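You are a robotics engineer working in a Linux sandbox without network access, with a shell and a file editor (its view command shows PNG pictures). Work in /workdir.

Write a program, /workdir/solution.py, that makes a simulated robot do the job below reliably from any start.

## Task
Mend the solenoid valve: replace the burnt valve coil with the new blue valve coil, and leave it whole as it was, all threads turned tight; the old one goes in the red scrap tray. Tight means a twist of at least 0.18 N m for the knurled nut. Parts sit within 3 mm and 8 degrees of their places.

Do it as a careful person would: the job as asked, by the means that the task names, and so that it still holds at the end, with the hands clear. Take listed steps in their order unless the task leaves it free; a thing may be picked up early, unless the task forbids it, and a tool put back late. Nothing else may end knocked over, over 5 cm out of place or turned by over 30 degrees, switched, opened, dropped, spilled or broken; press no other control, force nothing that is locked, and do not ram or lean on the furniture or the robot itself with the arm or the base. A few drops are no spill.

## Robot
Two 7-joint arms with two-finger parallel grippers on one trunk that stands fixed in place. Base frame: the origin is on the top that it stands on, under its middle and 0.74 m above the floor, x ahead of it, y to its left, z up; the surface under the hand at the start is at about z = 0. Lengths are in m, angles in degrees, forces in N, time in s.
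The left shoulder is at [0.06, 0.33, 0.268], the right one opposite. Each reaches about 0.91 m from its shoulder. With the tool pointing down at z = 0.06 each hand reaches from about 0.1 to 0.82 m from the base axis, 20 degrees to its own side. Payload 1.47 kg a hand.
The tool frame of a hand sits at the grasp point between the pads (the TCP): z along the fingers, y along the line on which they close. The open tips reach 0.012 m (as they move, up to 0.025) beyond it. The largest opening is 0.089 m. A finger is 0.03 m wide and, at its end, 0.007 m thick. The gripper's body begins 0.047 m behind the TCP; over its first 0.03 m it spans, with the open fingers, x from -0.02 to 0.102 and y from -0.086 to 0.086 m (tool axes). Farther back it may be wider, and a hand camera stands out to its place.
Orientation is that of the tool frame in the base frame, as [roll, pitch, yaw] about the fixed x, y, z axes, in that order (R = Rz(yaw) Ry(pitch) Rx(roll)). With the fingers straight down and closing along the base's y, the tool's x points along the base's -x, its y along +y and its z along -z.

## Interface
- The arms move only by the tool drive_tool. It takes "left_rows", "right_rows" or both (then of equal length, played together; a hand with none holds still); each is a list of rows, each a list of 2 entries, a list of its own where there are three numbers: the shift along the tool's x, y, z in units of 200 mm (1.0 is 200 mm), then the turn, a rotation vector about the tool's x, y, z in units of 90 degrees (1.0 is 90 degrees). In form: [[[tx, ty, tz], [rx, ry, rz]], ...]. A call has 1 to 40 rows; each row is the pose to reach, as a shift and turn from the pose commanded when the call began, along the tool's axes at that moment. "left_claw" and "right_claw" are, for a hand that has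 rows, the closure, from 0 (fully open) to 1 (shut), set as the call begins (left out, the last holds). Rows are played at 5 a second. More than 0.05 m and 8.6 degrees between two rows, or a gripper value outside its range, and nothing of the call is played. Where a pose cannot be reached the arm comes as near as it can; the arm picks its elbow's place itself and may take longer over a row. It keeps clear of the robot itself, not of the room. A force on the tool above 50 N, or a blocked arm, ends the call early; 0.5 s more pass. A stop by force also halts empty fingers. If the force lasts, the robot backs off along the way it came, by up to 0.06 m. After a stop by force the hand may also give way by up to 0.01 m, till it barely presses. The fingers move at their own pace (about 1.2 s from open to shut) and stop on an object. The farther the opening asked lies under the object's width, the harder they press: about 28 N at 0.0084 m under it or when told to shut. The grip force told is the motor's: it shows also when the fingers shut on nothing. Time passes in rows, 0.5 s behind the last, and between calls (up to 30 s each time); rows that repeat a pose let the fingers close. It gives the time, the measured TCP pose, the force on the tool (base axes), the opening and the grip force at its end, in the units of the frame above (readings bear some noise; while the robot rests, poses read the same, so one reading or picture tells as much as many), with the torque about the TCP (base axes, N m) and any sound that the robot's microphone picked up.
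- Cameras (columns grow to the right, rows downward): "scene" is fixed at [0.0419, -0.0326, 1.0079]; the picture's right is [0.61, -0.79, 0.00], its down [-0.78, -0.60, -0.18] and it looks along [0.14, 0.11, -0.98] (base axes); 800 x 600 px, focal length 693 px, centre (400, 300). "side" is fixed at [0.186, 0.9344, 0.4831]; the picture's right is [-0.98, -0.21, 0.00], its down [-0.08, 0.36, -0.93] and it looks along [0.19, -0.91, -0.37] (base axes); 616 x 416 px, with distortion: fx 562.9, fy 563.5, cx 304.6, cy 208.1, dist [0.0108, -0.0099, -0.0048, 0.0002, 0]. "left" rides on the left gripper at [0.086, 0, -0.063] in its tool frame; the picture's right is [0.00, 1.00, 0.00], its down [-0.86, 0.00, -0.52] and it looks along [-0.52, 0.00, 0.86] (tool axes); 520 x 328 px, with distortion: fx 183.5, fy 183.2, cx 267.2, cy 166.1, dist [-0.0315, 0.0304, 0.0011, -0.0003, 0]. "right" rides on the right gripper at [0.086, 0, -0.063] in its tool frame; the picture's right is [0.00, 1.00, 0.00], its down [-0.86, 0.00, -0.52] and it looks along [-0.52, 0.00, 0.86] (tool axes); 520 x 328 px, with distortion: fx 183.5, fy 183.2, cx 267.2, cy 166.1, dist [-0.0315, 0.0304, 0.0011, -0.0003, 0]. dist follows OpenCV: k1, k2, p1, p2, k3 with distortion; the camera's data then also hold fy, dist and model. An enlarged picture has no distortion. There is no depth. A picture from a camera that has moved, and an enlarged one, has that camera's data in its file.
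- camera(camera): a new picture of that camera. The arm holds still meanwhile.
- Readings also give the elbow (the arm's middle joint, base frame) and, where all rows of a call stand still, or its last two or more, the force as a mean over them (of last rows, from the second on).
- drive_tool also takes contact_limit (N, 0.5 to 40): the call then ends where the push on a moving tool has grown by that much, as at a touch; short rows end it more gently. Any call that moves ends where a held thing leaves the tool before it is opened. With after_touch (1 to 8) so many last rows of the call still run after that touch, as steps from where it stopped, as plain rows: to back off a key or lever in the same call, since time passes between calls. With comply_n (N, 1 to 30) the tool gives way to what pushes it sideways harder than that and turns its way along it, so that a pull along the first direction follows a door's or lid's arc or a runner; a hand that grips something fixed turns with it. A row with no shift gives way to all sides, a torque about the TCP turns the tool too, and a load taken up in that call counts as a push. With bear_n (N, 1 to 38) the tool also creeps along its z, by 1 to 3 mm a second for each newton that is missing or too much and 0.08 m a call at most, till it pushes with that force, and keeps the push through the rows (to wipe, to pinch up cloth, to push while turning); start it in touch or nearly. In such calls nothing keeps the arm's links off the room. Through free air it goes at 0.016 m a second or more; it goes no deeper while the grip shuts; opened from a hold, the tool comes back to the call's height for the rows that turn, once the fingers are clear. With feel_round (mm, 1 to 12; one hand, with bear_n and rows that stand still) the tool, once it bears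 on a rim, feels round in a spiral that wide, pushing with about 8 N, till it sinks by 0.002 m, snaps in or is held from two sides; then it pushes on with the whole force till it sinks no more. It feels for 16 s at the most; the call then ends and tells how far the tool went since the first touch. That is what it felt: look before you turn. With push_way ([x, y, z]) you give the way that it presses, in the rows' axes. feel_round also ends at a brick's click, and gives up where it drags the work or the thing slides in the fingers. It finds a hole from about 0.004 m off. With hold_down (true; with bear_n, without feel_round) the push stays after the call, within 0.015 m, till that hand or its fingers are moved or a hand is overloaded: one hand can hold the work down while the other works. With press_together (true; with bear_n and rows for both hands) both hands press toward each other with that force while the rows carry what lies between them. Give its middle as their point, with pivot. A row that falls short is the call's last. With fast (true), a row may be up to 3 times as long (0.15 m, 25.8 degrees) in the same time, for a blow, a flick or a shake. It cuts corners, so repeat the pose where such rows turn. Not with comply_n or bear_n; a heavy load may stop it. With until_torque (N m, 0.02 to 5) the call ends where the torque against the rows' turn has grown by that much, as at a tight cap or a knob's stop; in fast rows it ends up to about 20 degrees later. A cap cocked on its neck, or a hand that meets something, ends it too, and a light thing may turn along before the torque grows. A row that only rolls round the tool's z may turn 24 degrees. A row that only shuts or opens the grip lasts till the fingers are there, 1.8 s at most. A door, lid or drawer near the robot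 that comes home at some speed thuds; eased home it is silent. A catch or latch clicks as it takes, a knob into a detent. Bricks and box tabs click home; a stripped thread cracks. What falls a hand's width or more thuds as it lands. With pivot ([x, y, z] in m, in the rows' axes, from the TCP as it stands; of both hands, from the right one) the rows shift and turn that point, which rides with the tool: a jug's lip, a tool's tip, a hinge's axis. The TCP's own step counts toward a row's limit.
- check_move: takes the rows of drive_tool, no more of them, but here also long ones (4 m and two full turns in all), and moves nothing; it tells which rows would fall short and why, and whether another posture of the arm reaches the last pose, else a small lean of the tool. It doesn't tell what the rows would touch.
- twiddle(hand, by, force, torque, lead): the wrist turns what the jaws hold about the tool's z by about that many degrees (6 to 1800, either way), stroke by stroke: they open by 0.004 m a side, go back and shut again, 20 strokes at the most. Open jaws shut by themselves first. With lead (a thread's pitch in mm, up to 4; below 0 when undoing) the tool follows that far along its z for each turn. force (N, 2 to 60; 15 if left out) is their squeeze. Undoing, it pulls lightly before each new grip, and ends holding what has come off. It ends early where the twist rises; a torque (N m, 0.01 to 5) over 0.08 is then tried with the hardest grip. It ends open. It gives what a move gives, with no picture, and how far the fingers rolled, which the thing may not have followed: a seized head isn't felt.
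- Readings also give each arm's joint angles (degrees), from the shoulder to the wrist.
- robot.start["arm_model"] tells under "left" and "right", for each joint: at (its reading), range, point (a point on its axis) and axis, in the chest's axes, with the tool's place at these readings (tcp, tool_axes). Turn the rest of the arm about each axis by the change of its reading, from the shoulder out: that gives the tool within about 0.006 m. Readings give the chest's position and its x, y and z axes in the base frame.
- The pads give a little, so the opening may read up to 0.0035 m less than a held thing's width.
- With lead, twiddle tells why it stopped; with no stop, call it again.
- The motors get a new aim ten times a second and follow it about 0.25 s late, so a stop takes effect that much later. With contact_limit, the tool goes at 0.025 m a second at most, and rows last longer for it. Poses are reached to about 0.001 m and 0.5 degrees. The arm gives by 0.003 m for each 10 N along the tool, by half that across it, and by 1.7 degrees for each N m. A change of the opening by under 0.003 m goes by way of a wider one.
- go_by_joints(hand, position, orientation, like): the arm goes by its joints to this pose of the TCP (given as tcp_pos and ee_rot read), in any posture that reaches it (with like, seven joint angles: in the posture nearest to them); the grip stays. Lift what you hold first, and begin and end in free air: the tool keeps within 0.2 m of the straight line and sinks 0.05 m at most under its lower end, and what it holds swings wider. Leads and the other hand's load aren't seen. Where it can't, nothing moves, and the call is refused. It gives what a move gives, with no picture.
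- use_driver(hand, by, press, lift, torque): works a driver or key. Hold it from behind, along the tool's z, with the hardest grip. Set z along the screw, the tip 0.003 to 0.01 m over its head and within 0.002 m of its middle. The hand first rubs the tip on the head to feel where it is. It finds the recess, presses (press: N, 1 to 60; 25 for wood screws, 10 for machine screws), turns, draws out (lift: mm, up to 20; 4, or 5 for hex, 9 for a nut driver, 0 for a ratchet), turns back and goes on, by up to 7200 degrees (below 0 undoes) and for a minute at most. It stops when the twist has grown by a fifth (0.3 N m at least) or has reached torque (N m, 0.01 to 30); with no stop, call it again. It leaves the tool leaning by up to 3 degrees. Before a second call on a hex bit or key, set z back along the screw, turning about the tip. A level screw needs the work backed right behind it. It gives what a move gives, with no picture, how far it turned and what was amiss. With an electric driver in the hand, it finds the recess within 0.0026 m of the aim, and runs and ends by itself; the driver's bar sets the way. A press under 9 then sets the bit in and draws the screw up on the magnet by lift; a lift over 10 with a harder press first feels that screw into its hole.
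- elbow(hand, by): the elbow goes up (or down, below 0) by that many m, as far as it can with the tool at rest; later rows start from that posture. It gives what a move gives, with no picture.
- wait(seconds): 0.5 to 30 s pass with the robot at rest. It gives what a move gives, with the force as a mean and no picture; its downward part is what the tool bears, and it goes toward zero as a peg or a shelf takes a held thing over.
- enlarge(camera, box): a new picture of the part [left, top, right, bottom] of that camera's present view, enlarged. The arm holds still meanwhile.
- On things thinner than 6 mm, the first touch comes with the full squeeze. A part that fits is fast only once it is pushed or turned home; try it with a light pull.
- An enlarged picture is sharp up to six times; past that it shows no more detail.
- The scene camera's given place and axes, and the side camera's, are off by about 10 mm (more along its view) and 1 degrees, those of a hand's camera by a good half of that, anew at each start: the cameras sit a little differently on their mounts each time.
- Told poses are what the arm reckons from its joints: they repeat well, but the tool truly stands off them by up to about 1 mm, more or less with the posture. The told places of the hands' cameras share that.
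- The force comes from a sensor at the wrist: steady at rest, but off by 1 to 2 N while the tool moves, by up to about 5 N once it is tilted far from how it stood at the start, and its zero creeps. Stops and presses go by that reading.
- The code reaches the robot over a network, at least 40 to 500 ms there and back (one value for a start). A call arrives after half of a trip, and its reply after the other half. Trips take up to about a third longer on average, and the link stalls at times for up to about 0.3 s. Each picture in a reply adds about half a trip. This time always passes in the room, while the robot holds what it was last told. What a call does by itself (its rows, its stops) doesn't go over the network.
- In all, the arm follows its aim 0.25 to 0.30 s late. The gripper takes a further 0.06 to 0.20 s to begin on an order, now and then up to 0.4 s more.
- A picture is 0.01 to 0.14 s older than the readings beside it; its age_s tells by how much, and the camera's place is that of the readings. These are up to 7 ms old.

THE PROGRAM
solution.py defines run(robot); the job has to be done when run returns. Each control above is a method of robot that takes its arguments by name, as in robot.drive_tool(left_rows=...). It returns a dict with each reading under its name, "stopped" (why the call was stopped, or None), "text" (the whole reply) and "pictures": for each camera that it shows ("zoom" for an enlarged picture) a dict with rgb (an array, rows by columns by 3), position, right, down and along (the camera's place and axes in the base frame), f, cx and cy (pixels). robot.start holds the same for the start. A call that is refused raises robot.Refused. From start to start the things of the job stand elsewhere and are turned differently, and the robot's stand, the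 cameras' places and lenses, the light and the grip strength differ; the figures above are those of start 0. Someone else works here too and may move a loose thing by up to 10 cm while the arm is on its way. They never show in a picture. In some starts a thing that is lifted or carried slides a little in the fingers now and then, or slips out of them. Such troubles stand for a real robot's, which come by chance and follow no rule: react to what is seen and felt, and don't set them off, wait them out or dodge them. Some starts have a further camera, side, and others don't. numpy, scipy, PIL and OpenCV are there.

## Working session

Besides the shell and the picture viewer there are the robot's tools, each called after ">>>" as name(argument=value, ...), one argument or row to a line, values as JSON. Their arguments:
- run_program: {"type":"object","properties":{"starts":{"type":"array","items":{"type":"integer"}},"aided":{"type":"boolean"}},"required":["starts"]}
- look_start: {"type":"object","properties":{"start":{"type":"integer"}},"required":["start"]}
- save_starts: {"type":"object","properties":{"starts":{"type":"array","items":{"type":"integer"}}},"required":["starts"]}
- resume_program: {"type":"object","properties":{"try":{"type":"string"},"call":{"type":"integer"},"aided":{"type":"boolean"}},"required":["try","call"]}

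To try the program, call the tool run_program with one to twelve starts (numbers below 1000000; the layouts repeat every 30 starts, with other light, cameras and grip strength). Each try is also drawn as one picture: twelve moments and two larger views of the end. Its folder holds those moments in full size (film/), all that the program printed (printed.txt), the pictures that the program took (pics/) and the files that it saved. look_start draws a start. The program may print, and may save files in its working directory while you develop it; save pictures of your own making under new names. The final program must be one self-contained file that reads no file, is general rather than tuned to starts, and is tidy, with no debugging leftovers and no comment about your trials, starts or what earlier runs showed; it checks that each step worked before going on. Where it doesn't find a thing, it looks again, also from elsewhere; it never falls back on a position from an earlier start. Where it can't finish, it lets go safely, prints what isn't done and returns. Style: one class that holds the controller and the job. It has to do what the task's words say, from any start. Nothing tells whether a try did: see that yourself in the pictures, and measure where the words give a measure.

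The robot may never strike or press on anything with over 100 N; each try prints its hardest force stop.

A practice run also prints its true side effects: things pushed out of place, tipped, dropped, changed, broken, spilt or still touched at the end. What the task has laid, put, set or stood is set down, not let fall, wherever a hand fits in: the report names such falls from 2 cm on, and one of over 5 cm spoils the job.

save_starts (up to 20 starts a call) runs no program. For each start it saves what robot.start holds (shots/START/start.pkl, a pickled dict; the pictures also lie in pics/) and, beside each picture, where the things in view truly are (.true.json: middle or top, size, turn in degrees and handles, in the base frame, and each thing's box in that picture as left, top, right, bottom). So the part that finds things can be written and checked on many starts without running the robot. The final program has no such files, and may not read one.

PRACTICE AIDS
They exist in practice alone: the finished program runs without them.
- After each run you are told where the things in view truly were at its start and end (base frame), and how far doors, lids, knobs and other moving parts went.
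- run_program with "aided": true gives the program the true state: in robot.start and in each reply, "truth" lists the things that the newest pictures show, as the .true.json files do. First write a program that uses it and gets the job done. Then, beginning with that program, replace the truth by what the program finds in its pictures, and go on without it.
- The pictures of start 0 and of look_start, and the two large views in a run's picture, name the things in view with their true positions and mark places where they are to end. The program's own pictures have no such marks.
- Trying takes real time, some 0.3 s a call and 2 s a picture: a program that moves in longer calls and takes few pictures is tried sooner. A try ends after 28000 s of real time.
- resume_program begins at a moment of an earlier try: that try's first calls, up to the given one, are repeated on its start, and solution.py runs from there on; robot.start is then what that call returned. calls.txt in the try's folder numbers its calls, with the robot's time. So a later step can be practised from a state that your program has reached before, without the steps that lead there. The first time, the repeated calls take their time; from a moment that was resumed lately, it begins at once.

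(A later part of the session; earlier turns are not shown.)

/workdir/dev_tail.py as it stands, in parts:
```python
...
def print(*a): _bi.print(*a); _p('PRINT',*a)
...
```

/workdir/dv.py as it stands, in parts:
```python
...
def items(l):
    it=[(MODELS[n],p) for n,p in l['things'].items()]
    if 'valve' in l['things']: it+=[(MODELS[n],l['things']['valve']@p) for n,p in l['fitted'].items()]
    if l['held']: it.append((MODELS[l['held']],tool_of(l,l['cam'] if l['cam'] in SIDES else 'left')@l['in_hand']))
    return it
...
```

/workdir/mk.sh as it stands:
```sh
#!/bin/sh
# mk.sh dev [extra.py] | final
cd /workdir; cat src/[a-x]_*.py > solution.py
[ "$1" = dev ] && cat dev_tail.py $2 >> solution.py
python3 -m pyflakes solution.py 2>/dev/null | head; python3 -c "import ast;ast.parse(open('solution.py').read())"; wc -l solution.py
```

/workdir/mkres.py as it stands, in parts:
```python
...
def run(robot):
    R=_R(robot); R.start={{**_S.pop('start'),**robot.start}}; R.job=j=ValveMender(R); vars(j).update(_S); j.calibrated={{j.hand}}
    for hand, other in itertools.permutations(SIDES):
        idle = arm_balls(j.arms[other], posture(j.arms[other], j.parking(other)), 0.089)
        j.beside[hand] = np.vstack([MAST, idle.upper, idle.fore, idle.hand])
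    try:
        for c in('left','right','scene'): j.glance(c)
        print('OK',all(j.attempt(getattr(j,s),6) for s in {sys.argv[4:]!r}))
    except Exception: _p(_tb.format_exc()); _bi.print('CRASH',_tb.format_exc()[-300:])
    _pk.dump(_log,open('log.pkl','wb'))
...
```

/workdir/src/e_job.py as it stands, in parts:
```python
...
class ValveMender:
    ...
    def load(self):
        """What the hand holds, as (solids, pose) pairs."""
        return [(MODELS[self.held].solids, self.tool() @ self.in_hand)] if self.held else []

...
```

```bash
cd /workdir && cat src/e_job.py | head -520
```

```text
# ---------------------------------------------------------------- the job

STEM_TOP = 0.098
TRAY_FLOOR = 0.004
TIGHT = 0.22            # N m that the nut has to withstand
FIRMEST = 0.33          # N m with which it is nipped up
PITCHES = (-28, 55)     # how far the hand may lean in a grip
SPARE = 0.012           # how much wider than a part the fingers open

# Each part's width and half height, how far beyond the TCP its middle is held, the height of its middle
# when it is set on the stem and when it is home, and the share of its edges that makes a find sure.
PARTS = {
    "nut": SimpleNamespace(width=0.028, half=0.0075, depth=0.0205, rest=0.102, seat=0.0955, sure=0.8),
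    "old coil": SimpleNamespace(width=0.04, half=0.019, depth=0.013, rest=0.069, seat=0.069, sure=0.6),
    "new coil": SimpleNamespace(width=0.04, half=0.019, depth=0.013, rest=0.069, seat=0.069, sure=0.65),
}


def cheapest(options):
    """The things of (cost, thing) pairs, cheapest first and without those that can't be had."""
    return [thing for cost, thing in sorted(options, key=lambda option: option[0]) if np.isfinite(cost)]


def span(name, in_hand):
    """The opening that just clears a part, with its connector, at a pose in the tool frame."""
    corners = np.vstack([solid.foot for solid in MODELS[name].solids])
    return 2 * np.abs(corners @ in_hand[1, :3]).max()


def by_its_ends(in_hand):
    return abs(in_hand[1, 2]) > 0.7


def gripped_width(name, in_hand):
    return 2 * PARTS[name].half if by_its_ends(in_hand) else PARTS[name].width


def pitch_of(in_hand):
    """How far the tool is pitched when the part that it holds stands upright."""
    return 0.0 if by_its_ends(in_hand) else np.degrees(np.arctan2(in_hand[0, 2], -in_hand[2, 2]))


class ValveMender:
    """The controller of both arms, and the job. A step that goes wrong raises RuntimeError."""

    def __init__(self, robot):
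        self.robot = robot
        self.readings = dict(robot.start)
        self.arms = {hand: make_arm(robot.start, hand) for hand in SIDES}
        self.hand = "left"
        self.gains = {}
        self.lenses = {}
        self.mounts = {hand: np.eye(4) for hand in SIDES}
        self.calibrated = set()
        self.bounds = None
        self.beside = {}
        self.balks = dict.fromkeys(SIDES, 0)
        self.things = {}
        self.uneven = []
        self.blocked = []
        self.fitted = {name: shift(z=PARTS[name].seat) for name in ("old coil", "nut")}
        self.tray_home = None
        self.fallen = False
        self.valve_slid = False
        self.tight = False
        self.held = None
        self.in_hand = None

    # ------------------------------------------------------------ readings

    def call(self, control, **arguments):
        try:
            reply = getattr(self.robot, control)(**arguments)
        except self.robot.Refused as refusal:
            raise RuntimeError(f"{control} was refused: {refusal}") from None
        self.readings.update(reply)
        return reply

    def tool(self, hand=None):
        hand = hand or self.hand
        pose = shift(*self.readings[f"{hand}_tcp_pos"])
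        pose[:3, :3] = Rotation.from_euler("xyz", self.readings[f"{hand}_ee_rot"], degrees=True).as_matrix()
        return pose

    def gap(self, hand=None):
        return self.readings[f"{hand or self.hand}_finger_gap"]

    def angles(self, hand=None):
        return np.array(self.readings[f"{hand or self.hand}_joint angles"])

    def over_stem(self, pose):
        return np.linalg.norm(pose[:2, 3] - self.things["valve"][:2, 3]) < 0.008

    def check_grip(self):
        """Notice a held part's loss, and remember where it will have fallen."""
        if self.held and self.gap() < gripped_width(self.held, self.in_hand) - 0.004:
            name, part, self.held = self.held, PARTS[self.held], None
            pose = self.tool() @ self.in_hand
            self.things[name] = shift(*pose[:2, 3], part.rest if self.over_stem(pose) else part.half)
            self.fallen = True
            raise RuntimeError(f"the {name} isn't in the fingers")

    # ------------------------------------------------------------ room to move

    def solids(self, *left_out):
        """The known things, as (solids, pose) pairs."""
        poses = {**self.things, **{name: self.things["valve"] @ place for name, place in self.fitted.items()
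                                   if "valve" in self.things}}
        return [(MODELS[name].solids, pose) for name, pose in poses.items() if name not in left_out]

    def distance(self, points, *left_out):
        """How far each point is from the known things."""
        return np.min([clearance(solids, pose, points) for solids, pose in self.solids(*left_out)], axis=0)

    def room(self, balls, *left_out):
        """How far each ball is from the bench, from the known things and from walls at the mat's edges."""
        x, y, z, radius = balls.T
        back, right, left = self.bounds
        return np.min([z, back - x, y - right, left - y, self.distance(balls[:, :3], *left_out)], axis=0) - radius

    def elbow_room(self, hand, own):
        """How far the balls of an arm's hand and forearm are from the rest of the robot."""
        return min(between(own.hand, own.upper) + 0.02,
                   between(np.vstack([own.hand, own.fingers, own.fore]), self.beside[hand]))

    def strain(self, tool, gap=None, touching=None, hand=None):
        """How awkward a tool pose is: about 0 when easy, infinite when out of reach or in something."""
        hand = hand or self.hand
        arm = self.arms[hand]
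        angles = posture(arm, tool)
        if angles is None:
            return np.inf
        own = arm_balls(arm, angles, self.gap(hand) if gap is None else gap)
        room = self.room(np.vstack([own.hand, own.fore, own.fingers]), touching)
        itself = self.elbow_room(hand, own)
        if room.min() < 0 or itself < -0.015:
            return np.inf
        tight = [room[:-len(own.fingers)].min() / 0.03, itself / 0.04, slack(arm, angles).min() / 15]
        return np.maximum(1 - np.array(tight), 0) ** 2 @ [1, 2, 1] + 0.2 * (angles[6] / 180) ** 2

    def parking(self, hand):
        _, right, left = self.bounds
        return hanging((0.35, np.clip(0.45 * SIDES[hand], right + 0.17, left - 0.17), 0.36), 0)

    def free_places(self):
        """Places on the bare mat, near the valve but well clear of everything."""
        valve = self.things["valve"][:3, 3]
        grid = np.array([(x, valve[1] + y, 0.0)
                         for x in np.arange(0.12, 0.5, 0.02) for y in np.arange(-0.3, 0.31, 0.02)])
        fixed = [MAST[0, :2], *(arm.points[0, :2] for arm in self.arms.values())]
        room = np.min([self.distance(grid), *(np.linalg.norm(grid[:, :2] - at, axis=1) - 0.1 for at in fixed)], axis=0)
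        reach = np.linalg.norm(grid[:, :2] - self.arms[self.hand].points[0, :2], axis=1)
        cost = np.linalg.norm(grid - valve, axis=1) + 8 * np.maximum(0.075 - room, 0) + 8 * np.maximum(0.26 - reach, 0)
        cost += sum(np.linalg.norm(grid[:, :2] - place, axis=1) < 0.08 for place in self.uneven)
        return cheapest(zip(np.where(room > 0.035, cost, np.inf), grid))[:6]

    # ------------------------------------------------------------ moving

    def rows(self, goal, step):
        """Rows of at most step that lead straight to a pose."""
        change = inverse(self.tool()) @ goal
        way, twist = change[:3, 3], rotation_vector(change)
        count = int(np.clip(np.ceil(max(np.linalg.norm(way) / step, np.linalg.norm(twist) / 6)), 1, 40))
        return {f"{self.hand}_rows": [[(way * share / 0.2).tolist(), (twist * share / 90).tolist()]
                                      for share in np.arange(1, count + 1) / count]}

    def drive(self, goal, step, **options):
        """Go straight toward a pose; tells why the move was stopped, if it was."""
        stopped = self.call("drive_tool", **self.rows(goal, step), **options)["stopped"]
        self.check_grip()
        return stopped

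    def move(self, goal, step=0.015):
        stopped = self.drive(goal, step)
        if stopped or apart(self.tool(), goal) > 0.004:
            raise RuntimeError(f"a move fell short: {stopped or 'out of reach'}")

    def rise(self, height, step=0.015):
        self.move(shift(z=height) @ self.tool(), step)

    def feel(self, goal, step=0.002, force=3.0):
        """Go toward a pose till something is touched; tells how much of the way is left."""
        for _ in range(3):
            before = self.tool()
            if not self.drive(goal, step, contact_limit=force) or apart(before, self.tool()) < MM:
                break
        return apart(self.tool(), goal)

    def set_gap(self, gap):
        if abs(gap - self.gap()) > 0.002:
            claw = float(np.clip(1 - gap / 0.089, 0, 1))
            self.call("drive_tool", **self.rows(self.tool(), 1.0), **{f"{self.hand}_claw": claw})

    def passable(self, postures, margin):
        """Whether the arm, and what it holds, stays clear of things on its way through postures."""
        rooms = []
        for start, end in zip([self.angles(), *postures], postures):
            for angles in np.linspace(start, end, 16):
                own = arm_balls(self.arms[self.hand], angles, self.gap())
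                load = [[*(own.tool @ self.in_hand)[:3, 3], PARTS[self.held].half + 0.01]] if self.held else []
                rooms.append([*self.room(np.vstack([own.hand, own.fore, own.fingers, *load])),
                              self.elbow_room(self.hand, own)])
        return (np.min(rooms, axis=0) > np.minimum(margin, np.minimum(rooms[0], rooms[-1]) - 0.003)).all()

    def route(self, goal, lowest):
        """The poses and postures along the lowest clear way to a pose; none if there is no such way."""
        heights = [lowest, *(height for height in (0.1, 0.135, 0.17, 0.2, 0.25, 0.36) if height > lowest)]
        for margin, height in itertools.product((0.015, 0.002), heights):
            stops = [shift(z=height - end[2, 3]) @ end for end in (self.tool(), goal) if end[2, 3] < height - 0.01]
            postures = [posture(self.arms[self.hand], stop) for stop in (*stops, goal)]
            if all(angles is not None for angles in postures) and self.passable(postures, margin):
                return list(zip((*stops, goal), postures))
        return []

    def travel(self, goal):
        """Go by the joints to a pose, on a low way or else on a high one; tells whether there was one."""
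        for lowest in (max(self.tool()[2, 3], goal[2, 3]) if self.held else 0.0, 0.25):
            legs = self.route(goal, lowest)
            if not legs:
                break
            if all(self.swing(*leg) for leg in legs):
                return True
        return False

    def swing(self, goal, angles):
        """One move by the joints; tells whether the robot found a way."""
        orientation = Rotation.from_matrix(goal[:3, :3]).as_euler("xyz", degrees=True)
        try:
            stopped = self.call("go_by_joints", hand=self.hand, position=goal[:3, 3].tolist(),
                                orientation=orientation.tolist(), like=angles.tolist())["stopped"]
        except RuntimeError:
            return False
        self.check_grip()
        if stopped:
            raise RuntimeError(f"a move was stopped: {stopped}")
        return True

    def try_any(self, goals):
        """Go to the first of some poses to which there is a way; gives that pose, or None."""
        return next((goal for goal in goals[:10] if self.travel(goal)), None)

    def travel_to_any(self, goals):
        goal = self.try_any(goals)
        if goal is None:
            self.balk("there is no way to where the hand is needed")
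        return goal

    def balk(self, why):
        """Give a step up, and think less of the working hand for it."""
        self.balks[self.hand] += 1
        raise RuntimeError(why)

    def in_reach(self, goal):
        return "short" not in self.call("check_move", **self.rows(goal, 0.01))["text"]

    def choose_hand(self, *points):
        """Work with the hand that gets best at these points, and put the other out of its way."""
        def cost(hand):
            ways = list(itertools.product(range(0, 360, 45), (0, 30)))
            strains = [min(self.strain(hanging(point, yaw, pitch), 0.04, hand=hand) + pitch / 30 for yaw, pitch in ways)
                       for point in points]
            return np.minimum(strains, 5.0).sum() + self.balks[hand] + 0.3 * (hand != self.hand)

        best = min(SIDES, key=cost)
        self.hand = next(hand for hand in SIDES if hand != best)
        self.park()
        self.hand = best
        if best not in self.calibrated:
            self.calibrate()

    def park(self):
        if apart(self.tool(), self.parking(self.hand)) > 0.02:
            self.travel_to_any([self.parking(self.hand)])

    # ------------------------------------------------------------ looking

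    def view_of(self, camera, picture):
        screens = [(fingers(self.gap(camera)), self.tool(camera))] if camera in SIDES else []
        return make_view(picture, self.gains[camera], self.mounts.get(camera), screens)

    def glance(self, camera):
        picture = self.call("camera", camera=camera)["pictures"][camera]
        self.gains.setdefault(camera, mat_gain(picture["rgb"]))
        view = self.view_of(camera, picture)
        if camera in SIDES:
            self.lenses[camera] = view, self.tool(camera)
        return view

    def zoom(self, point, size):
        """An enlarged picture from the working hand, about size high at a point."""
        wide, tool = self.lenses[self.hand]
        point = apply(tool @ inverse(self.tool()), point)
        frame = np.array(wide.image.shape[1::-1])
        half = frame / 2 * min(size * wide.focus[1] / apply(inverse(eye(wide)), point)[2] / frame[1], 0.98)
        middle = np.clip(project(wide, point), half, frame - half)
        box = [*(middle - half).tolist(), *(middle + half).tolist()]
        return self.view_of(self.hand, self.call("enlarge", camera=self.hand, box=box)["pictures"]["zoom"])

    def on_mat(self, view, points):
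        """Which points are within the mat's bounds and not behind the leaflet, with its drawings."""
        back, right, left = self.bounds
        hidden = crosses(MODELS["leaflet"].solids, self.things["leaflet"], points, eye(view)[:3, 3])
        return (points[:, 0] > -0.05) & (points[:, 0] < back) & (points[:, 1] > right) & (points[:, 1] < left) & ~hidden

    def overlook(self, x, y):
        """Take the hand up to where its camera looks down on a place; tells whether it got there."""
        poses = [hanging((x, y, 0.3), yaw, pitch) for yaw in range(0, 360, 30) for pitch in (0, 20)]
        return self.try_any(cheapest((self.strain(pose), pose) for pose in poses)) is not None

    def look_about(self, near):
        """Pictures in which to seek a thing: from where the hand is, then from elsewhere with all cameras."""
        yield [self.glance(self.hand)]
        for x, y in (near[:2], (0.3, near[1] - 0.15), (0.3, near[1] + 0.15), (0.3, 0.0)):
            if self.overlook(np.clip(x, 0.26, 0.36), y):
                yield [self.glance(camera) for camera in self.gains]

    def recognise(self, name, views):
        """Note the pose of a thing that stands on the mat; tells whether the pictures show it."""
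        found = [spot(name, view, self.on_mat) for view in views]
        poses = np.array([pose for pose, share in found if share > 0.3]).reshape(-1, 4, 4)
        if not len(poses):
            return False
        scores = colour_score(MODELS[name], poses, views)
        if scores.max() > 0:
            self.things[name] = poses[scores.argmax()]
        return scores.max() > 0

    def seek(self, name):
        near = self.things.get(name, self.tool())[:3, 3]
        if not any(self.recognise(name, views) for views in self.look_about(near)):
            raise RuntimeError(f"the {name} isn't to be seen")

    def circle(self, point, offsets, screens=()):
        """Take the hand to one side of a point after another, so far off it along the tool's axes; yields at each."""
        used = []
        for offset in offsets:
            options = []
            for yaw, pitch, (aside, back) in itertools.product(range(0, 360, 20), (0, -20, 25),
                                                               [(0.0, 0.0), (0.0, 0.05), (0.05, 0.05)]):
                pose = hanging(point, yaw, pitch) @ shift(*offset) @ shift(aside, 0, -back)
                crowding = sum(3 * np.exp(-(wrap(yaw - other) / 70) ** 2) for other in used)
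                hidden = any(crosses(solids, at, point[None], apply(pose, LENS))[0] for solids, at in screens)
                options.append((self.strain(pose) + crowding + 4 * hidden + 8 * back + abs(pitch) / 40, pose))
            if self.try_any(cheapest(options)) is None:
                return
            used.append(heading(self.tool()[:3, 0]))
            yield

    def valve_group(self):
        return [(MODELS["valve"], np.eye(4)), *((MODELS[name], place) for name, place in self.fitted.items())]

    def valve_views(self):
        """Pictures of the whole valve and of its stem."""
        return [self.zoom(apply(self.things["valve"], height * UP), size)
                for height, size in ((0.04, 0.17), (0.078, 0.075))]

    def seek_valve(self):
        """Find the valve anew; of the two ways round that look alike, it is taken to stand as before."""
        before = self.things["valve"]
        self.seek("valve")
        if self.things["valve"][:3, 0] @ before[:3, 0] < 0:
            self.things["valve"] = self.things["valve"] @ turn(z=180)

    def calibrate(self):
        """Learn how the hand's camera sits, and just where the valve is, by looking at it from four sides."""
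        self.set_gap(0.089)
        self.overlook(*self.things["valve"][:2, 3])
        self.seek_valve()
        valve, mount, views = self.things["valve"], self.mounts[self.hand], []
        mount[:] = np.eye(4)
        offsets = [(0.05, 0.0, -0.08), (0.0, 0.03, -0.08), (0.0, -0.03, -0.08), (0.0, 0.0, -0.08)]
        for _ in self.circle(apply(valve, 0.07 * UP), offsets):
            views += self.valve_views()
        if not views:
            self.balk("there is no way to the valve")
        valve, _ = fit_edges(self.valve_group(), valve, views[::2], FLAT, [20, 14, 10, 6, 3], mount=mount)
        if "old coil" in self.fitted:
            valve = max((valve, valve @ turn(z=180)), key=lambda pose: connector_support(
                "old coil", pose @ self.fitted["old coil"], views[1::2], [], 2.5 * MM))
        valve, share = fit_edges(self.valve_group(), valve, views, FIRM, [3, 2, 1.5, 1, 1], mount=mount)
        if share < 0.6:
            mount[:] = np.eye(4)
            raise RuntimeError("the pictures of the valve don't agree")
        self.things["valve"] = valve
        self.calibrated.add(self.hand)

    def load(self):
        """What the hand holds, as (solids, pose) pairs."""
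        return [(MODELS[self.held].solids, self.tool() @ self.in_hand)] if self.held else []

    def track_valve(self):
        """Measure the valve from where the hand is; gives the close view of its top."""
        views = self.valve_views()
        body, *parts = self.valve_group()
        screens = self.load() + [(shape.solids, self.things["valve"] @ place) for shape, place in parts]
        valve, _ = fit_edges([body], self.things["valve"], views[:1], FLAT, [8, 5, 3], screens)
        valve, share = fit_edges([body], valve, views, LEVEL, [2, 1.5, 1, 1], screens)
        if share < 0.5:
            self.retreat()
            self.seek_valve()
            raise RuntimeError("the valve has been moved")
        self.things["valve"] = valve
        return views[1]

    def track_tray(self):
        """Measure the tray from where the hand is; tells whether it is where it was thought to be."""
        before = self.things["tray"]
        seen, share = fit_edges([(MODELS["tray"], np.eye(4))], before, [self.glance(self.hand)], FLAT,
                                [20, 14, 8, 4, 3], self.load())
        if share < 0.45:
            self.seek("tray")
            return False
        self.things["tray"] = seen
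        return apart(before, seen) < 0.008

    def look_at_tray(self):
        self.overlook(*self.things["tray"][:2, 3])
        if not self.track_tray():
            self.track_tray()

    def on_stem(self, height, yaw=0.0):
        """The pose of a part on the stem."""
        return upright(self.things["valve"] @ shift(z=STEM_TOP)) @ shift(z=height - STEM_TOP) @ turn(z=yaw)

    def track_held(self):
        """Measure how the part lies in the fingers; tells whether the picture shows it."""
        view = self.zoom((self.tool() @ self.in_hand)[:3, 3], 0.075)
        pose, share = fit_held(self.held, self.tool(), self.in_hand, view)
        if share > 0.72:
            self.in_hand = inverse(self.tool()) @ pose
        return share > 0.72

    def recheck(self, name, pose):
        """A look from close by at a part that should be at a pose; gives the pose corrected."""
        seen, share = fit_edges([(MODELS[name], np.eye(4))], pose, [self.zoom(pose[:3, 3], 0.08)],
                                (1, 1, 0, 0, 0, 0), [5, 3, 2, 1], self.solids(name))
        if share < 0.45:
            raise RuntimeError(f"the {name} has moved")
        return seen

    def inspect(self, name, point):
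        """Look at a place from three sides; gives the pose of the part if it is there."""
        screens = self.solids(name)
        views = [self.zoom(point, 0.11) for _ in self.circle(point, [(0.04, 0.0, -0.09)] * 3, screens)]
        if not views:
            return None
        pose, share = fit_part(name, point, views, screens, self.things["valve"])
        return pose if share > PARTS[name].sure else None

    def likely_places(self, name, near):
        """Where to look for a part: where it was, where its colour shows, and on the valve's plate."""
        if name in self.things:
            yield near
        grey = self.solids(name, "tray", "board") if name == "nut" else []
        for views in self.look_about(near):
            yield from part_places(name, views, self.on_mat, near, grey)[:3]
        for x, y in itertools.product((-0.05, 0.0, 0.05), (-0.035, 0.035)):
            yield apply(self.things["valve"], np.array([x, y, 0.025]))

    def find(self, name):
        """Find a loose part and measure its pose."""
        self.set_gap(0.089)
        last, tried = self.things.get(name, self.things["valve"]), []
        for place in self.likely_places(name, last[:3, 3]):
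            if all(np.linalg.norm(place - other) > 0.015 for other in tried):
                tried.append(place)
                self.things[name] = shift(*place)
                pose = self.inspect(name, place)
                self.things[name] = last if pose is None else pose
                if pose is not None:
                    if self.fallen and apart(pose, self.things["tray"]) < 0.2:
                        self.look_at_tray()
                    return pose
        self.balk(f"the {name} isn't to be seen")

    # ------------------------------------------------------------ handling parts

    def grasps(self, name, pose, liking):
        """Tool poses from which a part can be gripped, best first; liking prices its pose in the hand.

        The fingers close across the part or, where there is no room for that, onto its two ends.
        """
        options = []
        ways = [*(hanging((0, 0, 0), yaw) for yaw in range(0, 360, 15)), turn(x=90), turn(x=-90)]
        for along in (pose @ way for way in ways):
            plumb = np.degrees(np.arctan2(-along[2, 0], -along[2, 2]))
            for pitch in (-plumb, PITCHES[0], -14, 0, 10, 20, 30, 40, PITCHES[1]):
                if abs(along[2, 1]) > 0.5 or not PITCHES[0] <= pitch <= PITCHES[1]:
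                    continue
                centred = along @ turn(y=plumb + pitch) @ shift(z=-PARTS[name].depth)
                tool = self.edge_away(centred, name, pose)
                if tool is not None:
                    in_hand = inverse(tool) @ pose
                    gap = span(name, in_hand) + SPARE
                    strain = max(self.strain(at, gap, name) for at in (tool, shift(z=0.05) @ tool))
                    oddness = abs(along[2, 1]) + abs(pitch) / 100 + 200 * apart(tool, centred)
                    doubt = 20 * by_its_ends(in_hand) + 15 * sum(alike(tool, other) for other in self.blocked)
                    options.append((strain + liking(in_hand) + oddness + doubt, tool))
        return cheapest(options)

    def edge_away(self, tool, name, pose):
        """A grasp of a part, raised and moved aside by the little that lets the fingers close freely; or None."""
        in_hand = inverse(tool) @ pose
        gaps = np.linspace(span(name, in_hand) + SPARE, gripped_width(name, in_hand), 3)
        balls = np.vstack([finger_balls(gap) for gap in gaps])
        tools = [shift(z=lift * MM) @ tool @ shift(aside * MM)
                 for aside in (0, -4, 4, -8, 8, -11, 11) for lift in range(12)]
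        free = self.room(np.vstack([placed(moved, balls) for moved in tools]), name).reshape(len(tools), -1) > 0
        tools = sorted(itertools.compress(tools, free.all(axis=1)),
                       key=lambda moved: apart(moved, tool) + np.linalg.norm((moved - tool)[:2, 3]))
        for moved in tools:
            across, _, beyond = (inverse(moved) @ pose)[:3, 3]
            if abs(across) < 0.012 and beyond - 0.0035 * abs(in_hand[2, 2]) < finger_reach(gaps[-1]) - MM:
                return moved
        return None

    def grip(self, name, pose, liking):
        """Close the fingers on a part, after a last look at it from close by."""
```

```bash
cd /workdir && sed -n 520,930p src/e_job.py
```

```text
        """Close the fingers on a part, after a last look at it from close by."""
        for grasp in self.grasps(name, pose, liking)[:8]:
            if self.travel(grasp @ shift(z=-0.05)) and self.in_reach(grasp):
                break
        else:
            self.make_room(name, pose)
            self.balk(f"the {name} can't be reached")
        in_hand = inverse(grasp) @ pose
        self.set_gap(span(name, in_hand) + SPARE)
        seen = self.recheck(name, pose)
        if self.feel(seen @ inverse(in_hand), 0.005, 6.0) > 0.002:
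            self.blocked.append(grasp)
            raise RuntimeError(f"the hand met something on the way to the {name}")
        self.in_hand = inverse(self.tool()) @ seen
        self.set_gap(0.0)
        self.take(name)

    def slide(self, name, holds, gap, goal):
        """Grip a thing at one of some tool poses, given in its own frame, and slide it over the mat to a pose."""
        pose, above = self.things[name], shift(z=0.05)
        self.set_gap(gap)
        self.travel_to_any(cheapest((self.strain(pose @ hold) + self.strain(above @ goal @ hold), above @ pose @ hold)
                                    for hold in holds))
        if self.feel(inverse(above) @ self.tool(), 0.005, 6.0) > 0.002:
            self.balk(f"the hand met something on the way to the {name}")
        self.set_gap(0.0)
        self.drive(goal @ inverse(pose) @ self.tool(), 0.004, contact_limit=25.0)
        self.things[name] = goal
        self.set_gap(gap)
        self.rise(0.05)

    def make_room(self, name, pose):
        """Where a part is hemmed in between the valve and the leaflet, slide the valve a little way off, once."""
        valve, leaflet = self.things["valve"], self.things["leaflet"]
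        hemmed = apart(valve, pose) < 0.14 and clearance(MODELS["leaflet"].solids, leaflet, pose[:3, 3]) < 0.05
        goals = [shift(*(leaflet @ turn(z=aside))[:3, 1] * -0.032) @ valve for aside in (0, -30, 30)]
        goals = [goal for goal in goals
                 if self.distance(apply(goal, MODELS["valve"].edges.point), "valve", name, *self.fitted).min() > 0.003]
        if hemmed and goals and not self.valve_slid:
            self.valve_slid = True
            holds = [hanging(0.085 * UP, side + yaw) for side in (-90, 90) for yaw in (-15, 0, 15)]
            self.slide("valve", holds, 0.06, goals[0])
            self.track_valve()

    def take(self, name):
        self.held = name
        self.things.pop(name, None)
        self.fitted.pop(name, None)
        self.check_grip()

    def underside(self, tool):
        """The height of the lowest point of the fingers and of what they hold, at a tool pose."""
        solids = [(solid, tool) for solid in fingers(self.gap())]
        solids += [(solid, tool @ self.in_hand) for solid in MODELS[self.held].solids] if self.held else []
        return min(apply(pose, end)[:, 2].min() for solid, pose in solids for end in (solid.foot, solid.top))

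    def lift(self):
        """Lift the held part straight up, off the stem if it is on it, and see that it came along."""
        clear = 0.025 + (STEM_TOP if self.over_stem(self.tool() @ self.in_hand) else self.underside(self.tool()))
        for _ in range(3):
            if self.underside(self.tool()) > clear - 0.005:
                break
            self.rise(clear - self.underside(self.tool()), 0.005)
            self.track_held()

    def release(self):
        """Let go of the held part where it is, and draw the fingers off it."""
        name, self.held = self.held, None
        self.things[name] = self.tool() @ self.in_hand
        self.set_gap(self.gap() + 0.016)
        self.drive(self.tool() @ shift(z=-0.04), 0.01)

    def hold_over(self, places, pitch):
        """Bring the held part over the first of some places at which it can be set down."""
        options = []
        for (rank, place), yaw in itertools.product(enumerate(places), range(0, 360, 30)):
            tool = hanging(place, yaw, pitch) @ shift(*-self.in_hand[:3, 3])
            tool = shift(z=place[2] - self.underside(tool)) @ tool
            detour = abs(wrap(yaw - heading(self.tool()[:3, 0]))) / 900
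            strain = max(self.strain(at, self.gap() + 0.016) for at in (shift(z=0.006) @ tool, tool @ shift(z=-0.04)))
            options.append((strain + 0.05 * rank + detour, shift(z=0.03) @ tool))
        self.travel_to_any(cheapest(options))

    def set_down(self, level):
        """Lower the held part gently onto a surface at some height, and let go."""
        for _ in range(3):
            self.track_held()
            if 0.002 < self.feel(shift(z=level - self.underside(self.tool()) - 0.01) @ self.tool()) < 0.016:
                return self.release()
        self.uneven.append(self.tool()[:2, 3])
        raise RuntimeError(f"the {self.held} didn't come to rest where it should")

    def put_aside(self):
        """Stand the held part, if there is one, on the bare mat, as upright as the grip allows."""
        if self.held:
            self.hold_over(self.free_places(), np.clip(pitch_of(self.in_hand), *PITCHES))
            self.set_down(0.0)

    def fitting_cost(self, name, in_hand, yaw):
        """How awkward it is to put a part, held so, on the stem with some turn; infinite if it can't be done."""
        part = PARTS[name]
        askew = not PITCHES[0] - 5 < pitch_of(in_hand) < 45
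        if askew or by_its_ends(in_hand) or span(name, in_hand) > part.width + 0.003:
            return np.inf
        strain = max(self.strain(self.on_stem(height, yaw) @ inverse(in_hand), part.width + 0.016, name)
                     for height in (part.rest, STEM_TOP + part.half + 0.02))
        return strain + (name != "nut" and yaw != 0) * (0.5 + abs(yaw) / 200)

    def fitting_turns(self):
        """The turns with which the held part can go on the stem, best first."""
        return cheapest((self.fitting_cost(self.held, self.in_hand, yaw), yaw) for yaw in range(-180, 180, 15))

    def fetch(self, name):
        """Get a part into the fingers so that it can go on the stem, setting it down for a new grip if need be."""
        def liking(in_hand):
            pitch = pitch_of(in_hand)
            cost = abs(pitch) / 40 + abs(pitch - np.clip(pitch, *PITCHES)) / 15 + 150 * span(name, in_hand)
            if name == "nut":
                return cost
            return cost + min(self.fitting_cost(name, in_hand, 0), 2.0) + 0.1 * in_hand[0, 1] + abs(in_hand[1, 1]) / 2

        for _ in range(7):
            self.put_aside()
            self.choose_hand(*((*self.things[thing][:2, 3], z) for thing, z in ((name, 0.05), ("valve", 0.12))
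                               if thing in self.things))
            self.grip(name, self.find(name), liking)
            self.lift()
            if self.fitting_turns() and self.in_hand[2, 3] < finger_reach(self.gap()):
                return
        self.balk(f"the {name} can't be gripped for fitting")

    def hold_over_stem(self):
        """Bring the held part into line with the stem, just over its tip; gives its turn on the valve."""
        height = STEM_TOP + PARTS[self.held].half
        self.travel_to_any([self.on_stem(height + 0.02, yaw) @ inverse(self.in_hand) for yaw in self.fitting_turns()])
        for _ in range(4):
            if not self.track_held():
                raise RuntimeError(f"the {self.held} isn't seen well in the fingers")
            self.track_valve()
            yaw = heading((inverse(self.things["valve"]) @ self.tool() @ self.in_hand)[:3, 0])
            yaw *= self.held == "nut" or abs(yaw) > 10
            if np.isinf(self.fitting_cost(self.held, self.in_hand, yaw)):
                raise RuntimeError(f"the {self.held} has turned in the fingers")
            goal = self.on_stem(height + 0.004, yaw) @ inverse(self.in_hand)
            if apart(goal, self.tool()) < MM:
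                break
            self.move(goal, 0.005)
        return yaw

    def slide_on(self):
        """Lower the held part over the stem and let go; where it catches, measure anew and try a little aside."""
        name, yaw = self.held, self.hold_over_stem()
        for radius, angle in [(0, 0), (0, 0), *itertools.product((0.7, 1.4), range(0, 360, 90))]:
            aside = shift(*turn(z=angle)[:3, 0] * radius * MM)
            goal = aside @ self.on_stem(PARTS[name].rest - 0.004, yaw) @ inverse(self.in_hand)
            self.move(shift(z=self.tool()[2, 3] - goal[2, 3]) @ goal)
            if 0.0018 < self.feel(goal, 0.0015) < 0.0062:
                self.release()
                del self.things[name]
                self.fitted[name] = shift(z=PARTS[name].rest) @ turn(z=yaw)
                return
            self.rise(0.003)
            self.track_held()
            self.track_valve()
        raise RuntimeError(f"the {name} doesn't go down the stem")

    # ------------------------------------------------------------ the nut

    def stroke_strain(self, tool, way):
        """The worst strain in the strokes that turn the nut one way and end at a tool pose."""
        poses = [tool @ turn(z=way * angle) for angle in (-40, 0, 50, 100, 150)]
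        postures = [posture(self.arms[self.hand], pose) for pose in poses]
        if any(angles is None for angles in postures) or np.abs(np.diff(postures, axis=0)).max() > 90:
            return np.inf
        return max(self.strain(pose, 0.04, "nut") for pose in poses)

    def track_nut(self):
        """Measure the valve and how high the nut sits on its stem."""
        view = self.track_valve()
        found = [fit_edges([(MODELS["nut"], np.eye(4))], self.on_stem(height), [view], (0, 0, 1, 0, 0, 0), [2, 1],
                           self.solids("nut")) for height in PARTS["nut"].seat + np.arange(0, 0.01, 0.003)]
        pose, share = max(found, key=lambda fit: fit[1])
        if share < 0.4:
            self.things["nut"] = self.things["valve"] @ self.fitted.pop("nut")
            raise RuntimeError("the nut isn't on the stem")
        self.fitted["nut"] = shift(z=(inverse(self.things["valve"]) @ pose)[2, 3])
        return self.fitted["nut"][2, 3]

    def turn_nut(self, by, **options):
        """Centre the open fingers on the nut and turn it; tells why the turning stopped, if it did."""
        self.retreat()
        tools = [self.on_stem(0.15) @ hanging((0, 0, 0), yaw) for yaw in range(0, 360, 15)]
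        self.travel_to_any(cheapest((self.stroke_strain(tool, np.sign(by)), tool) for tool in tools))
        self.set_gap(PARTS["nut"].width + 0.014)
        for _ in range(3):
            middle = self.on_stem(self.track_nut() + PARTS["nut"].depth)[:3, 3]
            goal = hanging(middle, heading(self.tool()[:3, 0]))
            far = apart(goal, self.tool()) > 0.003
            if self.feel(goal, 0.005, 6.0) > 0.002:
                raise RuntimeError("the fingers met something on the way to the nut")
            if not far:
                break
        return self.call("twiddle", hand=self.hand, by=by, lead=float(np.sign(by)), **options)["stopped"] or ""

    # ------------------------------------------------------------ the steps

    def survey(self):
        for self.hand in ("right", "left"):
            self.move(hanging((0.3, self.tool()[1, 3], 0.33), 180, 25), 0.03)
        views = [self.glance(camera) for camera in self.robot.start["pictures"]]
        back, right, left = mat_bounds(views)
        self.bounds = back, min(right, -0.44), max(left, 0.44)
        for hand, other in itertools.permutations(SIDES):
            idle = arm_balls(self.arms[other], posture(self.arms[other], self.parking(other)), 0.089)
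            self.beside[hand] = np.vstack([MAST, idle.upper, idle.fore, idle.hand])
        self.things["leaflet"] = spot_leaflet(views)
        self.recognise("board", views)
        for name in ("valve", "tray"):
            if not self.recognise(name, views):
                self.seek(name)
        self.tray_home = self.things["tray"]
        near = self.things.get("board", self.things["valve"])[:3, 3]
        for views in itertools.chain([views], self.look_about(near)):
            for place in part_places("new coil", views, self.on_mat, near):
                self.things["new coil"] = shift(*place)
                return
        raise RuntimeError("the new coil isn't to be seen")

    def take_nut_off(self):
        if "nut" in self.fitted:
            self.choose_hand((*self.things["valve"][:2, 3], 0.14))
            if not any("come off" in self.turn_nut(-720) for _ in range(7)):
                raise RuntimeError("the nut doesn't come off")
            self.in_hand = shift(z=PARTS["nut"].depth) @ turn(x=180)
            self.take("nut")
            self.lift()
        self.put_aside()

    def in_tray(self, pose):
        place = inverse(self.things["tray"]) @ pose
        return np.abs(place[:2, 3]).max() < 0.05 and place[2, 3] < 0.035

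    def scrap_old_coil(self):
        name = "old coil"
        self.put_aside()
        start = self.things.get(name, self.things["valve"])
        self.choose_hand((*start[:2, 3], 0.14), (*self.things["tray"][:2, 3], 0.07))
        if name in self.fitted:
            self.set_gap(0.089)
            for _ in self.circle(apply(start, 0.07 * UP), [(0.0, 0.0, -0.07)]):
                self.track_valve()
            pose = self.on_stem(PARTS[name].seat)
        else:
            pose = self.find(name)
        if not self.in_tray(pose):
            self.grip(name, pose, lambda in_hand: 200 * span(name, in_hand) + 0.5 * abs(in_hand[1, 1]))
            self.lift()
            self.hold_over_tray()
            self.set_down(TRAY_FLOOR)
            pose = self.recheck(name, self.things[name])
        if not self.in_tray(pose):
            raise RuntimeError("the old coil isn't in the tray")

    def hold_over_tray(self):
        """Bring the held part over the tray's middle, at the pitch at which it was gripped."""
        pitch = np.degrees(np.arcsin(self.tool()[2, 0]))
        for _ in range(4):
            self.hold_over([apply(self.things["tray"], TRAY_FLOOR * UP)], pitch)
            if self.track_tray():
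                return
        raise RuntimeError("the tray isn't under the hand")

    def fit_new_coil(self):
        if "new coil" not in self.fitted:
            self.fetch("new coil")
            self.slide_on()
        self.align_coil()

    def check_coil(self):
        """Look at the new coil on the valve, from its connector's side; gives how far it is turned."""
        name, seat = "new coil", PARTS["new coil"].seat
        self.set_gap(0.089)
        self.things.pop(name, None)
        side = heading(-(self.things["valve"] @ self.fitted.setdefault(name, shift(z=seat)))[:3, 1])
        for round_by in (0, 120, -120):
            poses = [(yaw, hanging(self.on_stem(0.14)[:3, 3], side + round_by + yaw) @ shift(back))
                     for yaw in range(-75, 76, 15) for back in (0.02, 0.0)]
            if self.try_any(cheapest((self.strain(pose) + abs(yaw) / 80, pose) for yaw, pose in poses)) is None:
                continue
            self.track_valve()
            pose, screens = self.on_stem(seat), self.solids(name)
            views = [self.zoom(pose[:3, 3], 0.075)]
            pose, share = fit_edges([(BARRELS[name], np.eye(4))], pose, views, SHIFTS, [3, 2, 1], screens)
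            pose, support = find_connector(name, pose, views, screens)
            if share > 0.6 and support > 15 and apart(pose, self.on_stem(seat)) < 0.004:
                if lean(pose) > 90:
                    break
                yaw = heading((inverse(self.things["valve"]) @ pose)[:3, 0])
                self.fitted[name] = shift(z=seat) @ turn(z=yaw)
                return yaw
        if "nut" not in self.fitted:
            self.things[name] = self.things["valve"] @ self.fitted.pop(name)
        raise RuntimeError("the new coil isn't seen upright on its seat")

    def align_coil(self):
        """Turn the new coil on the stem till its connector points the way the old one's did."""
        name = "new coil"
        for _ in range(6):
            yaw = self.check_coil()
            if abs(yaw) < 2.5:
                return
            pose = self.things["valve"] @ self.fitted[name]
            change = turn(z=-np.clip(yaw, -70, 70))
            self.grip(name, pose, lambda in_hand: abs(pitch_of(in_hand)) + 500 * span(name, in_hand)
                      + self.strain(pose @ change @ inverse(in_hand), 0.056, name))
            self.drive(pose @ change @ inverse(pose) @ self.tool(), 0.015)
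            self.release()
            self.fitted[name] = inverse(self.things["valve"]) @ self.things.pop(name)
        raise RuntimeError("the new coil doesn't stay in line")

    def tighten_nut(self):
        """Run the nut down, nip it up, and try that it holds."""
        if not any("torque asked" in self.turn_nut(720, torque=TIGHT) for _ in range(5)):
            raise RuntimeError("the nut doesn't get tight")
        self.turn_nut(45, torque=FIRMEST)
        if "torque asked" not in self.turn_nut(90, torque=TIGHT):
            raise RuntimeError("the nut gives when it is tried again")
        if self.track_nut() > PARTS["nut"].seat + 0.0015:
            raise RuntimeError("the nut isn't down on the coil")
        self.tight = True

    def fit_nut(self):
        if "nut" not in self.fitted:
            self.fetch("nut")
            self.slide_on()
        if not self.tight:
            self.tighten_nut()
        self.retreat()
        if abs(self.check_coil()) > 5:
            self.tight = False
            self.turn_nut(-180)
            self.retreat()
            self.align_coil()
            raise RuntimeError("the coil has turned with the nut")

    def straighten_tray(self):
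        """If a part has fallen, see whether it knocked the tray away, and slide that back."""
        if not self.fallen:
            return
        self.choose_hand((*self.things["tray"][:2, 3], 0.07))
        holds = [turn(z=wall) @ hanging((0, 0.063, 0.036), yaw) for wall in range(0, 360, 90) for yaw in (0, 180)]
        for _ in range(3):
            self.look_at_tray()
            tray = self.things["tray"]
            twist = wrap(4 * heading((inverse(self.tray_home) @ tray)[:3, 0])) / 4
            if apart(tray, self.tray_home) < 0.035 and abs(twist) < 22:
                return
            goal = shift(*(self.tray_home - tray)[:3, 3]) @ tray @ turn(z=-twist)
            self.slide("tray", holds, 0.026, goal)
            self.things["old coil"] = goal @ inverse(tray) @ self.things["old coil"]
        raise RuntimeError("the tray doesn't go back to its place")

    def clear_hands(self):
        for self.hand in (self.hand, *SIDES):
            self.park()

    def retreat(self):
        """Draw the hand up, clear of the work."""
        if not self.held:
            self.set_gap(max(self.gap(), 0.042))
        if self.underside(self.tool()) < 0.115:
            self.rise(0.125 - self.underside(self.tool()), 0.006)

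    def attempt(self, step, tries=15):
        """Try a step till it works; tells whether it did."""
        self.balks = dict.fromkeys(SIDES, 0)
        for _ in range(tries):
            try:
                step()
                return True
            except RuntimeError as trouble:
                print(f"{step.__name__}: {trouble}")
            try:
                self.call("wait", seconds=1.0)
                self.check_grip()
                self.retreat()
            except RuntimeError as trouble:
                print(f"{step.__name__}: {trouble}")
        return False

    def mend(self):
        steps = [(self.survey, "finding the things"),
                 (self.take_nut_off, "taking the nut off"),
                 (self.scrap_old_coil, "putting the burnt coil in the tray"),
                 (self.fit_new_coil, "fitting the blue coil"),
                 (self.fit_nut, "tightening the nut"),
                 (self.straighten_tray, "seeing to the tray's place"),
                 (self.clear_hands, "taking the hands clear")]
        while steps and self.attempt(steps[0][0]):
            steps.pop(0)
        if not steps:
            print("The valve is mended.")
            return
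        self.attempt(self.put_aside, 2)
        if self.bounds:
            self.attempt(self.clear_hands, 1)
        print("Not done: " + ", ".join(words for _, words in steps) + ".")


def run(robot):
    ValveMender(robot).mend()
```

```bash
cd /workdir && cat e6.py e7.py ed.py lg.sh vw.py; ls runs | tail -60
```

```text
def _main(j):
    rng=np.random.default_rng(int(abs(j.tool()[0,3])*1e4))
    def drops(name,n):
        def fetch(): j.fetch(name)
        for k in range(n):
            ok=j.attempt(fetch,5); t=_T[_NM[name]]
            print('TEST',name,k,ok,'tilt',t.get('tilt'))
            if not ok: return False
            v=j.things['valve'][:3,3]; P=[hanging((v[0]+rng.uniform(-.04,.1),v[1]+rng.uniform(-.12,.12),0.15),y,rng.choice([0,0,50])) for y in range(0,360,30)]
            j.travel_to_any([p for p in P if j.strain(p)<0.5]); p=j.tool()@j.in_hand; j.held=None; j.set_gap(0.06); j.things[name]=shift(*p[:2,3],PARTS[name].half)
            j.call('wait',seconds=2); j.glance(j.hand); t=_T[_NM[name]]; print('DROPPED',(inverse(j.things['valve'])@shift(*t['centre']))[:3,3]*1000,t.get('tilt'))
        return True
    all(j.attempt(s) for s in(j.survey,j.take_nut_off,j.scrap_old_coil)) and drops('new coil',3) and j.attempt(j.fit_new_coil)
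    j.attempt(j.put_aside)
    drops('nut',3) and 'new coil' in j.fitted and j.attempt(j.fit_nut) and print('MENDED')
def _main(j):
    rng=np.random.default_rng(int(abs(j.tool()[0,3])*1e4)); left=[3]; H=ValveMender.hold_over_tray; name='old coil'
    def hot(j):
        if not left[0]: return H(j)
        left[0]-=1; f=rng.uniform(0.1,0.7); v=j.things['valve'][:3,3]*(1-f)+f*j.things['tray'][:3,3]
        P=[hanging((v[0]+rng.uniform(0,.05),v[1],0.15),y,rng.choice([0,0,50])) for y in range(0,360,30)]
        j.travel_to_any([p for p in P if j.strain(p)<0.7]); p=j.tool()@j.in_hand; j.held=None; j.set_gap(0.06); j.things[name]=shift(*p[:2,3],PARTS[name].half)
        j.call('wait',seconds=2); j.glance(j.hand); t=_T[_NM[name]]; raise RuntimeError('TEST DROP %s %s'%(t['centre'],t.get('tilt')))
    ValveMender.hold_over_tray=hot
    j.mend()
def sub(f,a,b,n=1):
    p='/workdir/src/'+{'a':'a_shapes','b':'b_vision','c':'c_search','d':'d_arms','e':'e_job'}[f]+'.py'; s=open(p).read()
    assert s.count(a)>=1,('missing',a); assert n==0 or s.count(a)==n,('count',s.count(a),a)
    open(p,'w').write(s.replace(a,b))
def cut(f,a,b,new):
    p='/workdir/src/'+{'a':'a_shapes','b':'b_vision','c':'c_search','d':'d_arms','e':'e_job'}[f]+'.py'; s=open(p).read()
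    i=s.index(a); j=s.index(b,i+1) if b else len(s); open(p,'w').write(s[:i]+new+s[j:])
#!/bin/sh
# lg.sh run : compact log
grep -v "^ *track_\|^ *feel\|= feel\|~ spot\|recognise\|overlook\|park\|^ *grasps\|attempt" runs/$1/out.txt | sed 's/^ *//; s/stopped in row//; s/the force on the tool changed by as much as was asked.*/touch/; s/.contact_limit.: //; s/fit_edges/fe/; s/.[a-z]*_claw.: /c/; s/ ([a-z]* hand)//; s/drive //' | awk '/^pic/{p=p" #"$2; next} {print $0 p; p=""}' | sed 's/ F \[[^]]*\] Tz [-0-9.]*//; s/go_by_joints it found no way there; nothing moved//' | cut -c1-170
from dv import *
import sys
# vw.py cols w overlay run:idx,idx ...
ims=[]
for a in sys.argv[4:]:
    r,idx=a.split(':'); L=load2(r)
    for i in eval('['+idx+']'):
        l=L[i]; im=show(l['v'],items(l) if sys.argv[3]=='1' else [],1); cv2.putText(im,f"{r.split('start')[1]}#{i} {l['tag'].split('/')[-1]}",(3,20),0,0.7,(0,255,255),2); ims.append(im)
mos.mosaic(ims,'pics/m.png',int(sys.argv[1]),int(sys.argv[2]))
014_start91
015_start91
016_start91
017_start101
017_start102
017_start104
017_start107
017_start110
017_start112
017_start93
017_start95
017_start96
017_start97
017_start98
017_start99
018_start100
018_start104
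018_start105
018_start106
018_start109
018_start113
018_start114
018_start115
018_start118
018_start90
018_start95
018_start99
019_start91
020_start91
021_start61
021_start63
021_start64
021_start65
021_start70
021_start73
021_start75
021_start86
022_start120
022_start121
022_start122
022_start123
022_start125
022_start127
022_start128
022_start131
022_start134
022_start146
022_start148
022_start149
023_start121
023_start131
024_start65
025_start66
025_start69
025_start72
025_start76
025_start77
025_start80
025_start83
025_start84
```

```bash
cd /workdir && sed -i "s/j.calibrated={{j.hand}}/j.calibrated={{j.hand}}; j.fallen=True; j.tray_home=j.things['tray']/" mkres.py && sed -i 's/j.held=None; j.set_gap(0.06);/j.held=None; j.fallen=True; j.set_gap(0.06);/' e6.py e7.py && python3 mkres.py 025_start66 35 left scrap_old_coil straighten_tray clear_hands && ./mk.sh dev res.py && sed -n 78,86p runs/025_start66/calls.txt | cut -c1-200; python3 - <<'E'
import pickle,numpy as np
L=pickle.load(open('/workdir/runs/025_start66/log.pkl','rb'))
for i in (3,20,34,35,36):
    l=L[i]; print(i,l['tag'],{k:(v[:3,3]*1000).round(0).tolist() for k,v in l['things'].items()}, l['T'].get('red scrap tray',{}).get('centre'))
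E
```

```text
1764 solution.py
78 270.1 s drive_tool
79 270.2 s enlarge
80 271.7 s go_by_joints
81 273.1 s drive_tool
82 275.7 s wait
83 275.8 s camera
84 277.4 s wait
85 279.0 s drive_tool
86 280.9 s go_by_joints
3 survey {} [0.256, -0.05, 0.015]
20 turn_nut/track_nut/track_valve/valve_views {'leaflet': [562.0, 90.0, 0.0], 'board': [263.0, 407.0, 0.0], 'valve': [341.0, 191.0, -0.0], 'tray': [257.0, -55.0, 0.0], 'new coil': [186.0, 175.0, 20.0]} [0.256, -0.05, 0.015]
34 scrap_old_coil/lift/track_held {'leaflet': [562.0, 90.0, 0.0], 'board': [263.0, 407.0, 0.0], 'valve': [341.0, 190.0, -0.0], 'tray': [257.0, -55.0, 0.0], 'new coil': [186.0, 175.0, 20.0], 'nut': [381.0, 329.0, 7.0]} [0.256, -0.05, 0.015]
35 scrap_old_coil/hot {'leaflet': [562.0, 90.0, 0.0], 'board': [263.0, 407.0, 0.0], 'valve': [341.0, 190.0, -0.0], 'tray': [257.0, -55.0, 0.0], 'new coil': [186.0, 175.0, 20.0], 'nut': [381.0, 329.0, 7.0], 'old coil': [334.0, 159.0, 19.0]} [0.224, -0.107, 0.015]
36 scrap_old_coil/find/inspect {'leaflet': [562.0, 90.0, 0.0], 'board': [263.0, 407.0, 0.0], 'valve': [341.0, 190.0, -0.0], 'tray': [257.0, -55.0, 0.0], 'new coil': [186.0, 175.0, 20.0], 'nut': [381.0, 329.0, 7.0], 'old coil': [334.0, 159.0, 19.0]} [0.224, -0.107, 0.015]
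```

>>> resume_program(
  try="025_start66",
  call=82,
  aided=true,
)

```text
start 66: the program ran to its end; ended at 500 s after 122 calls; force stops 0; side effects: none; picture: runs/026_start66/film.png
truly, at the start (base frame, m): solenoid valve middle [0.34, 0.192, 0.049], turned -112.0 degrees; blue valve coil middle [0.185, 0.157, 0.019], turned 48.0 degrees; knurled nut middle [0.34, 0.192, 0.095], turned -112.0 degrees; burnt valve coil middle [0.337, 0.193, 0.069], turned -112.0 degrees; red scrap tray top [0.256, -0.05, 0.004], turned 58.0 degrees; valve leaflet middle [0.562, 0.093, 0.133], turned -89.0 degrees; spares board middle [0.262, 0.409, 0.005], turned -107.0 degrees; red scrap tray middle [0.256, -0.05, 0.015], turned -122.0 degrees
truly, at the end (base frame, m): solenoid valve middle [0.34, 0.192, 0.049], turned -112.0 degrees; blue valve coil middle [0.185, 0.157, 0.019], turned 48.0 degrees; knurled nut middle [0.38, 0.331, 0.008], turned 55.0 degrees; burnt valve coil middle [0.255, -0.052, 0.023], turned -152.0 degrees; red scrap tray top [0.258, -0.055, 0.004], turned 59.0 degrees; spares board middle [0.262, 0.409, 0.005], turned -107.0 degrees; red scrap tray middle [0.258, -0.055, 0.015], turned -121.0 degrees
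scrap_old_coil: the hand met something on the way to the old coil
scrap_old_coil: the hand met something on the way to the old coil
scrap_old_coil: a move fell short: out of reach
OK True
```

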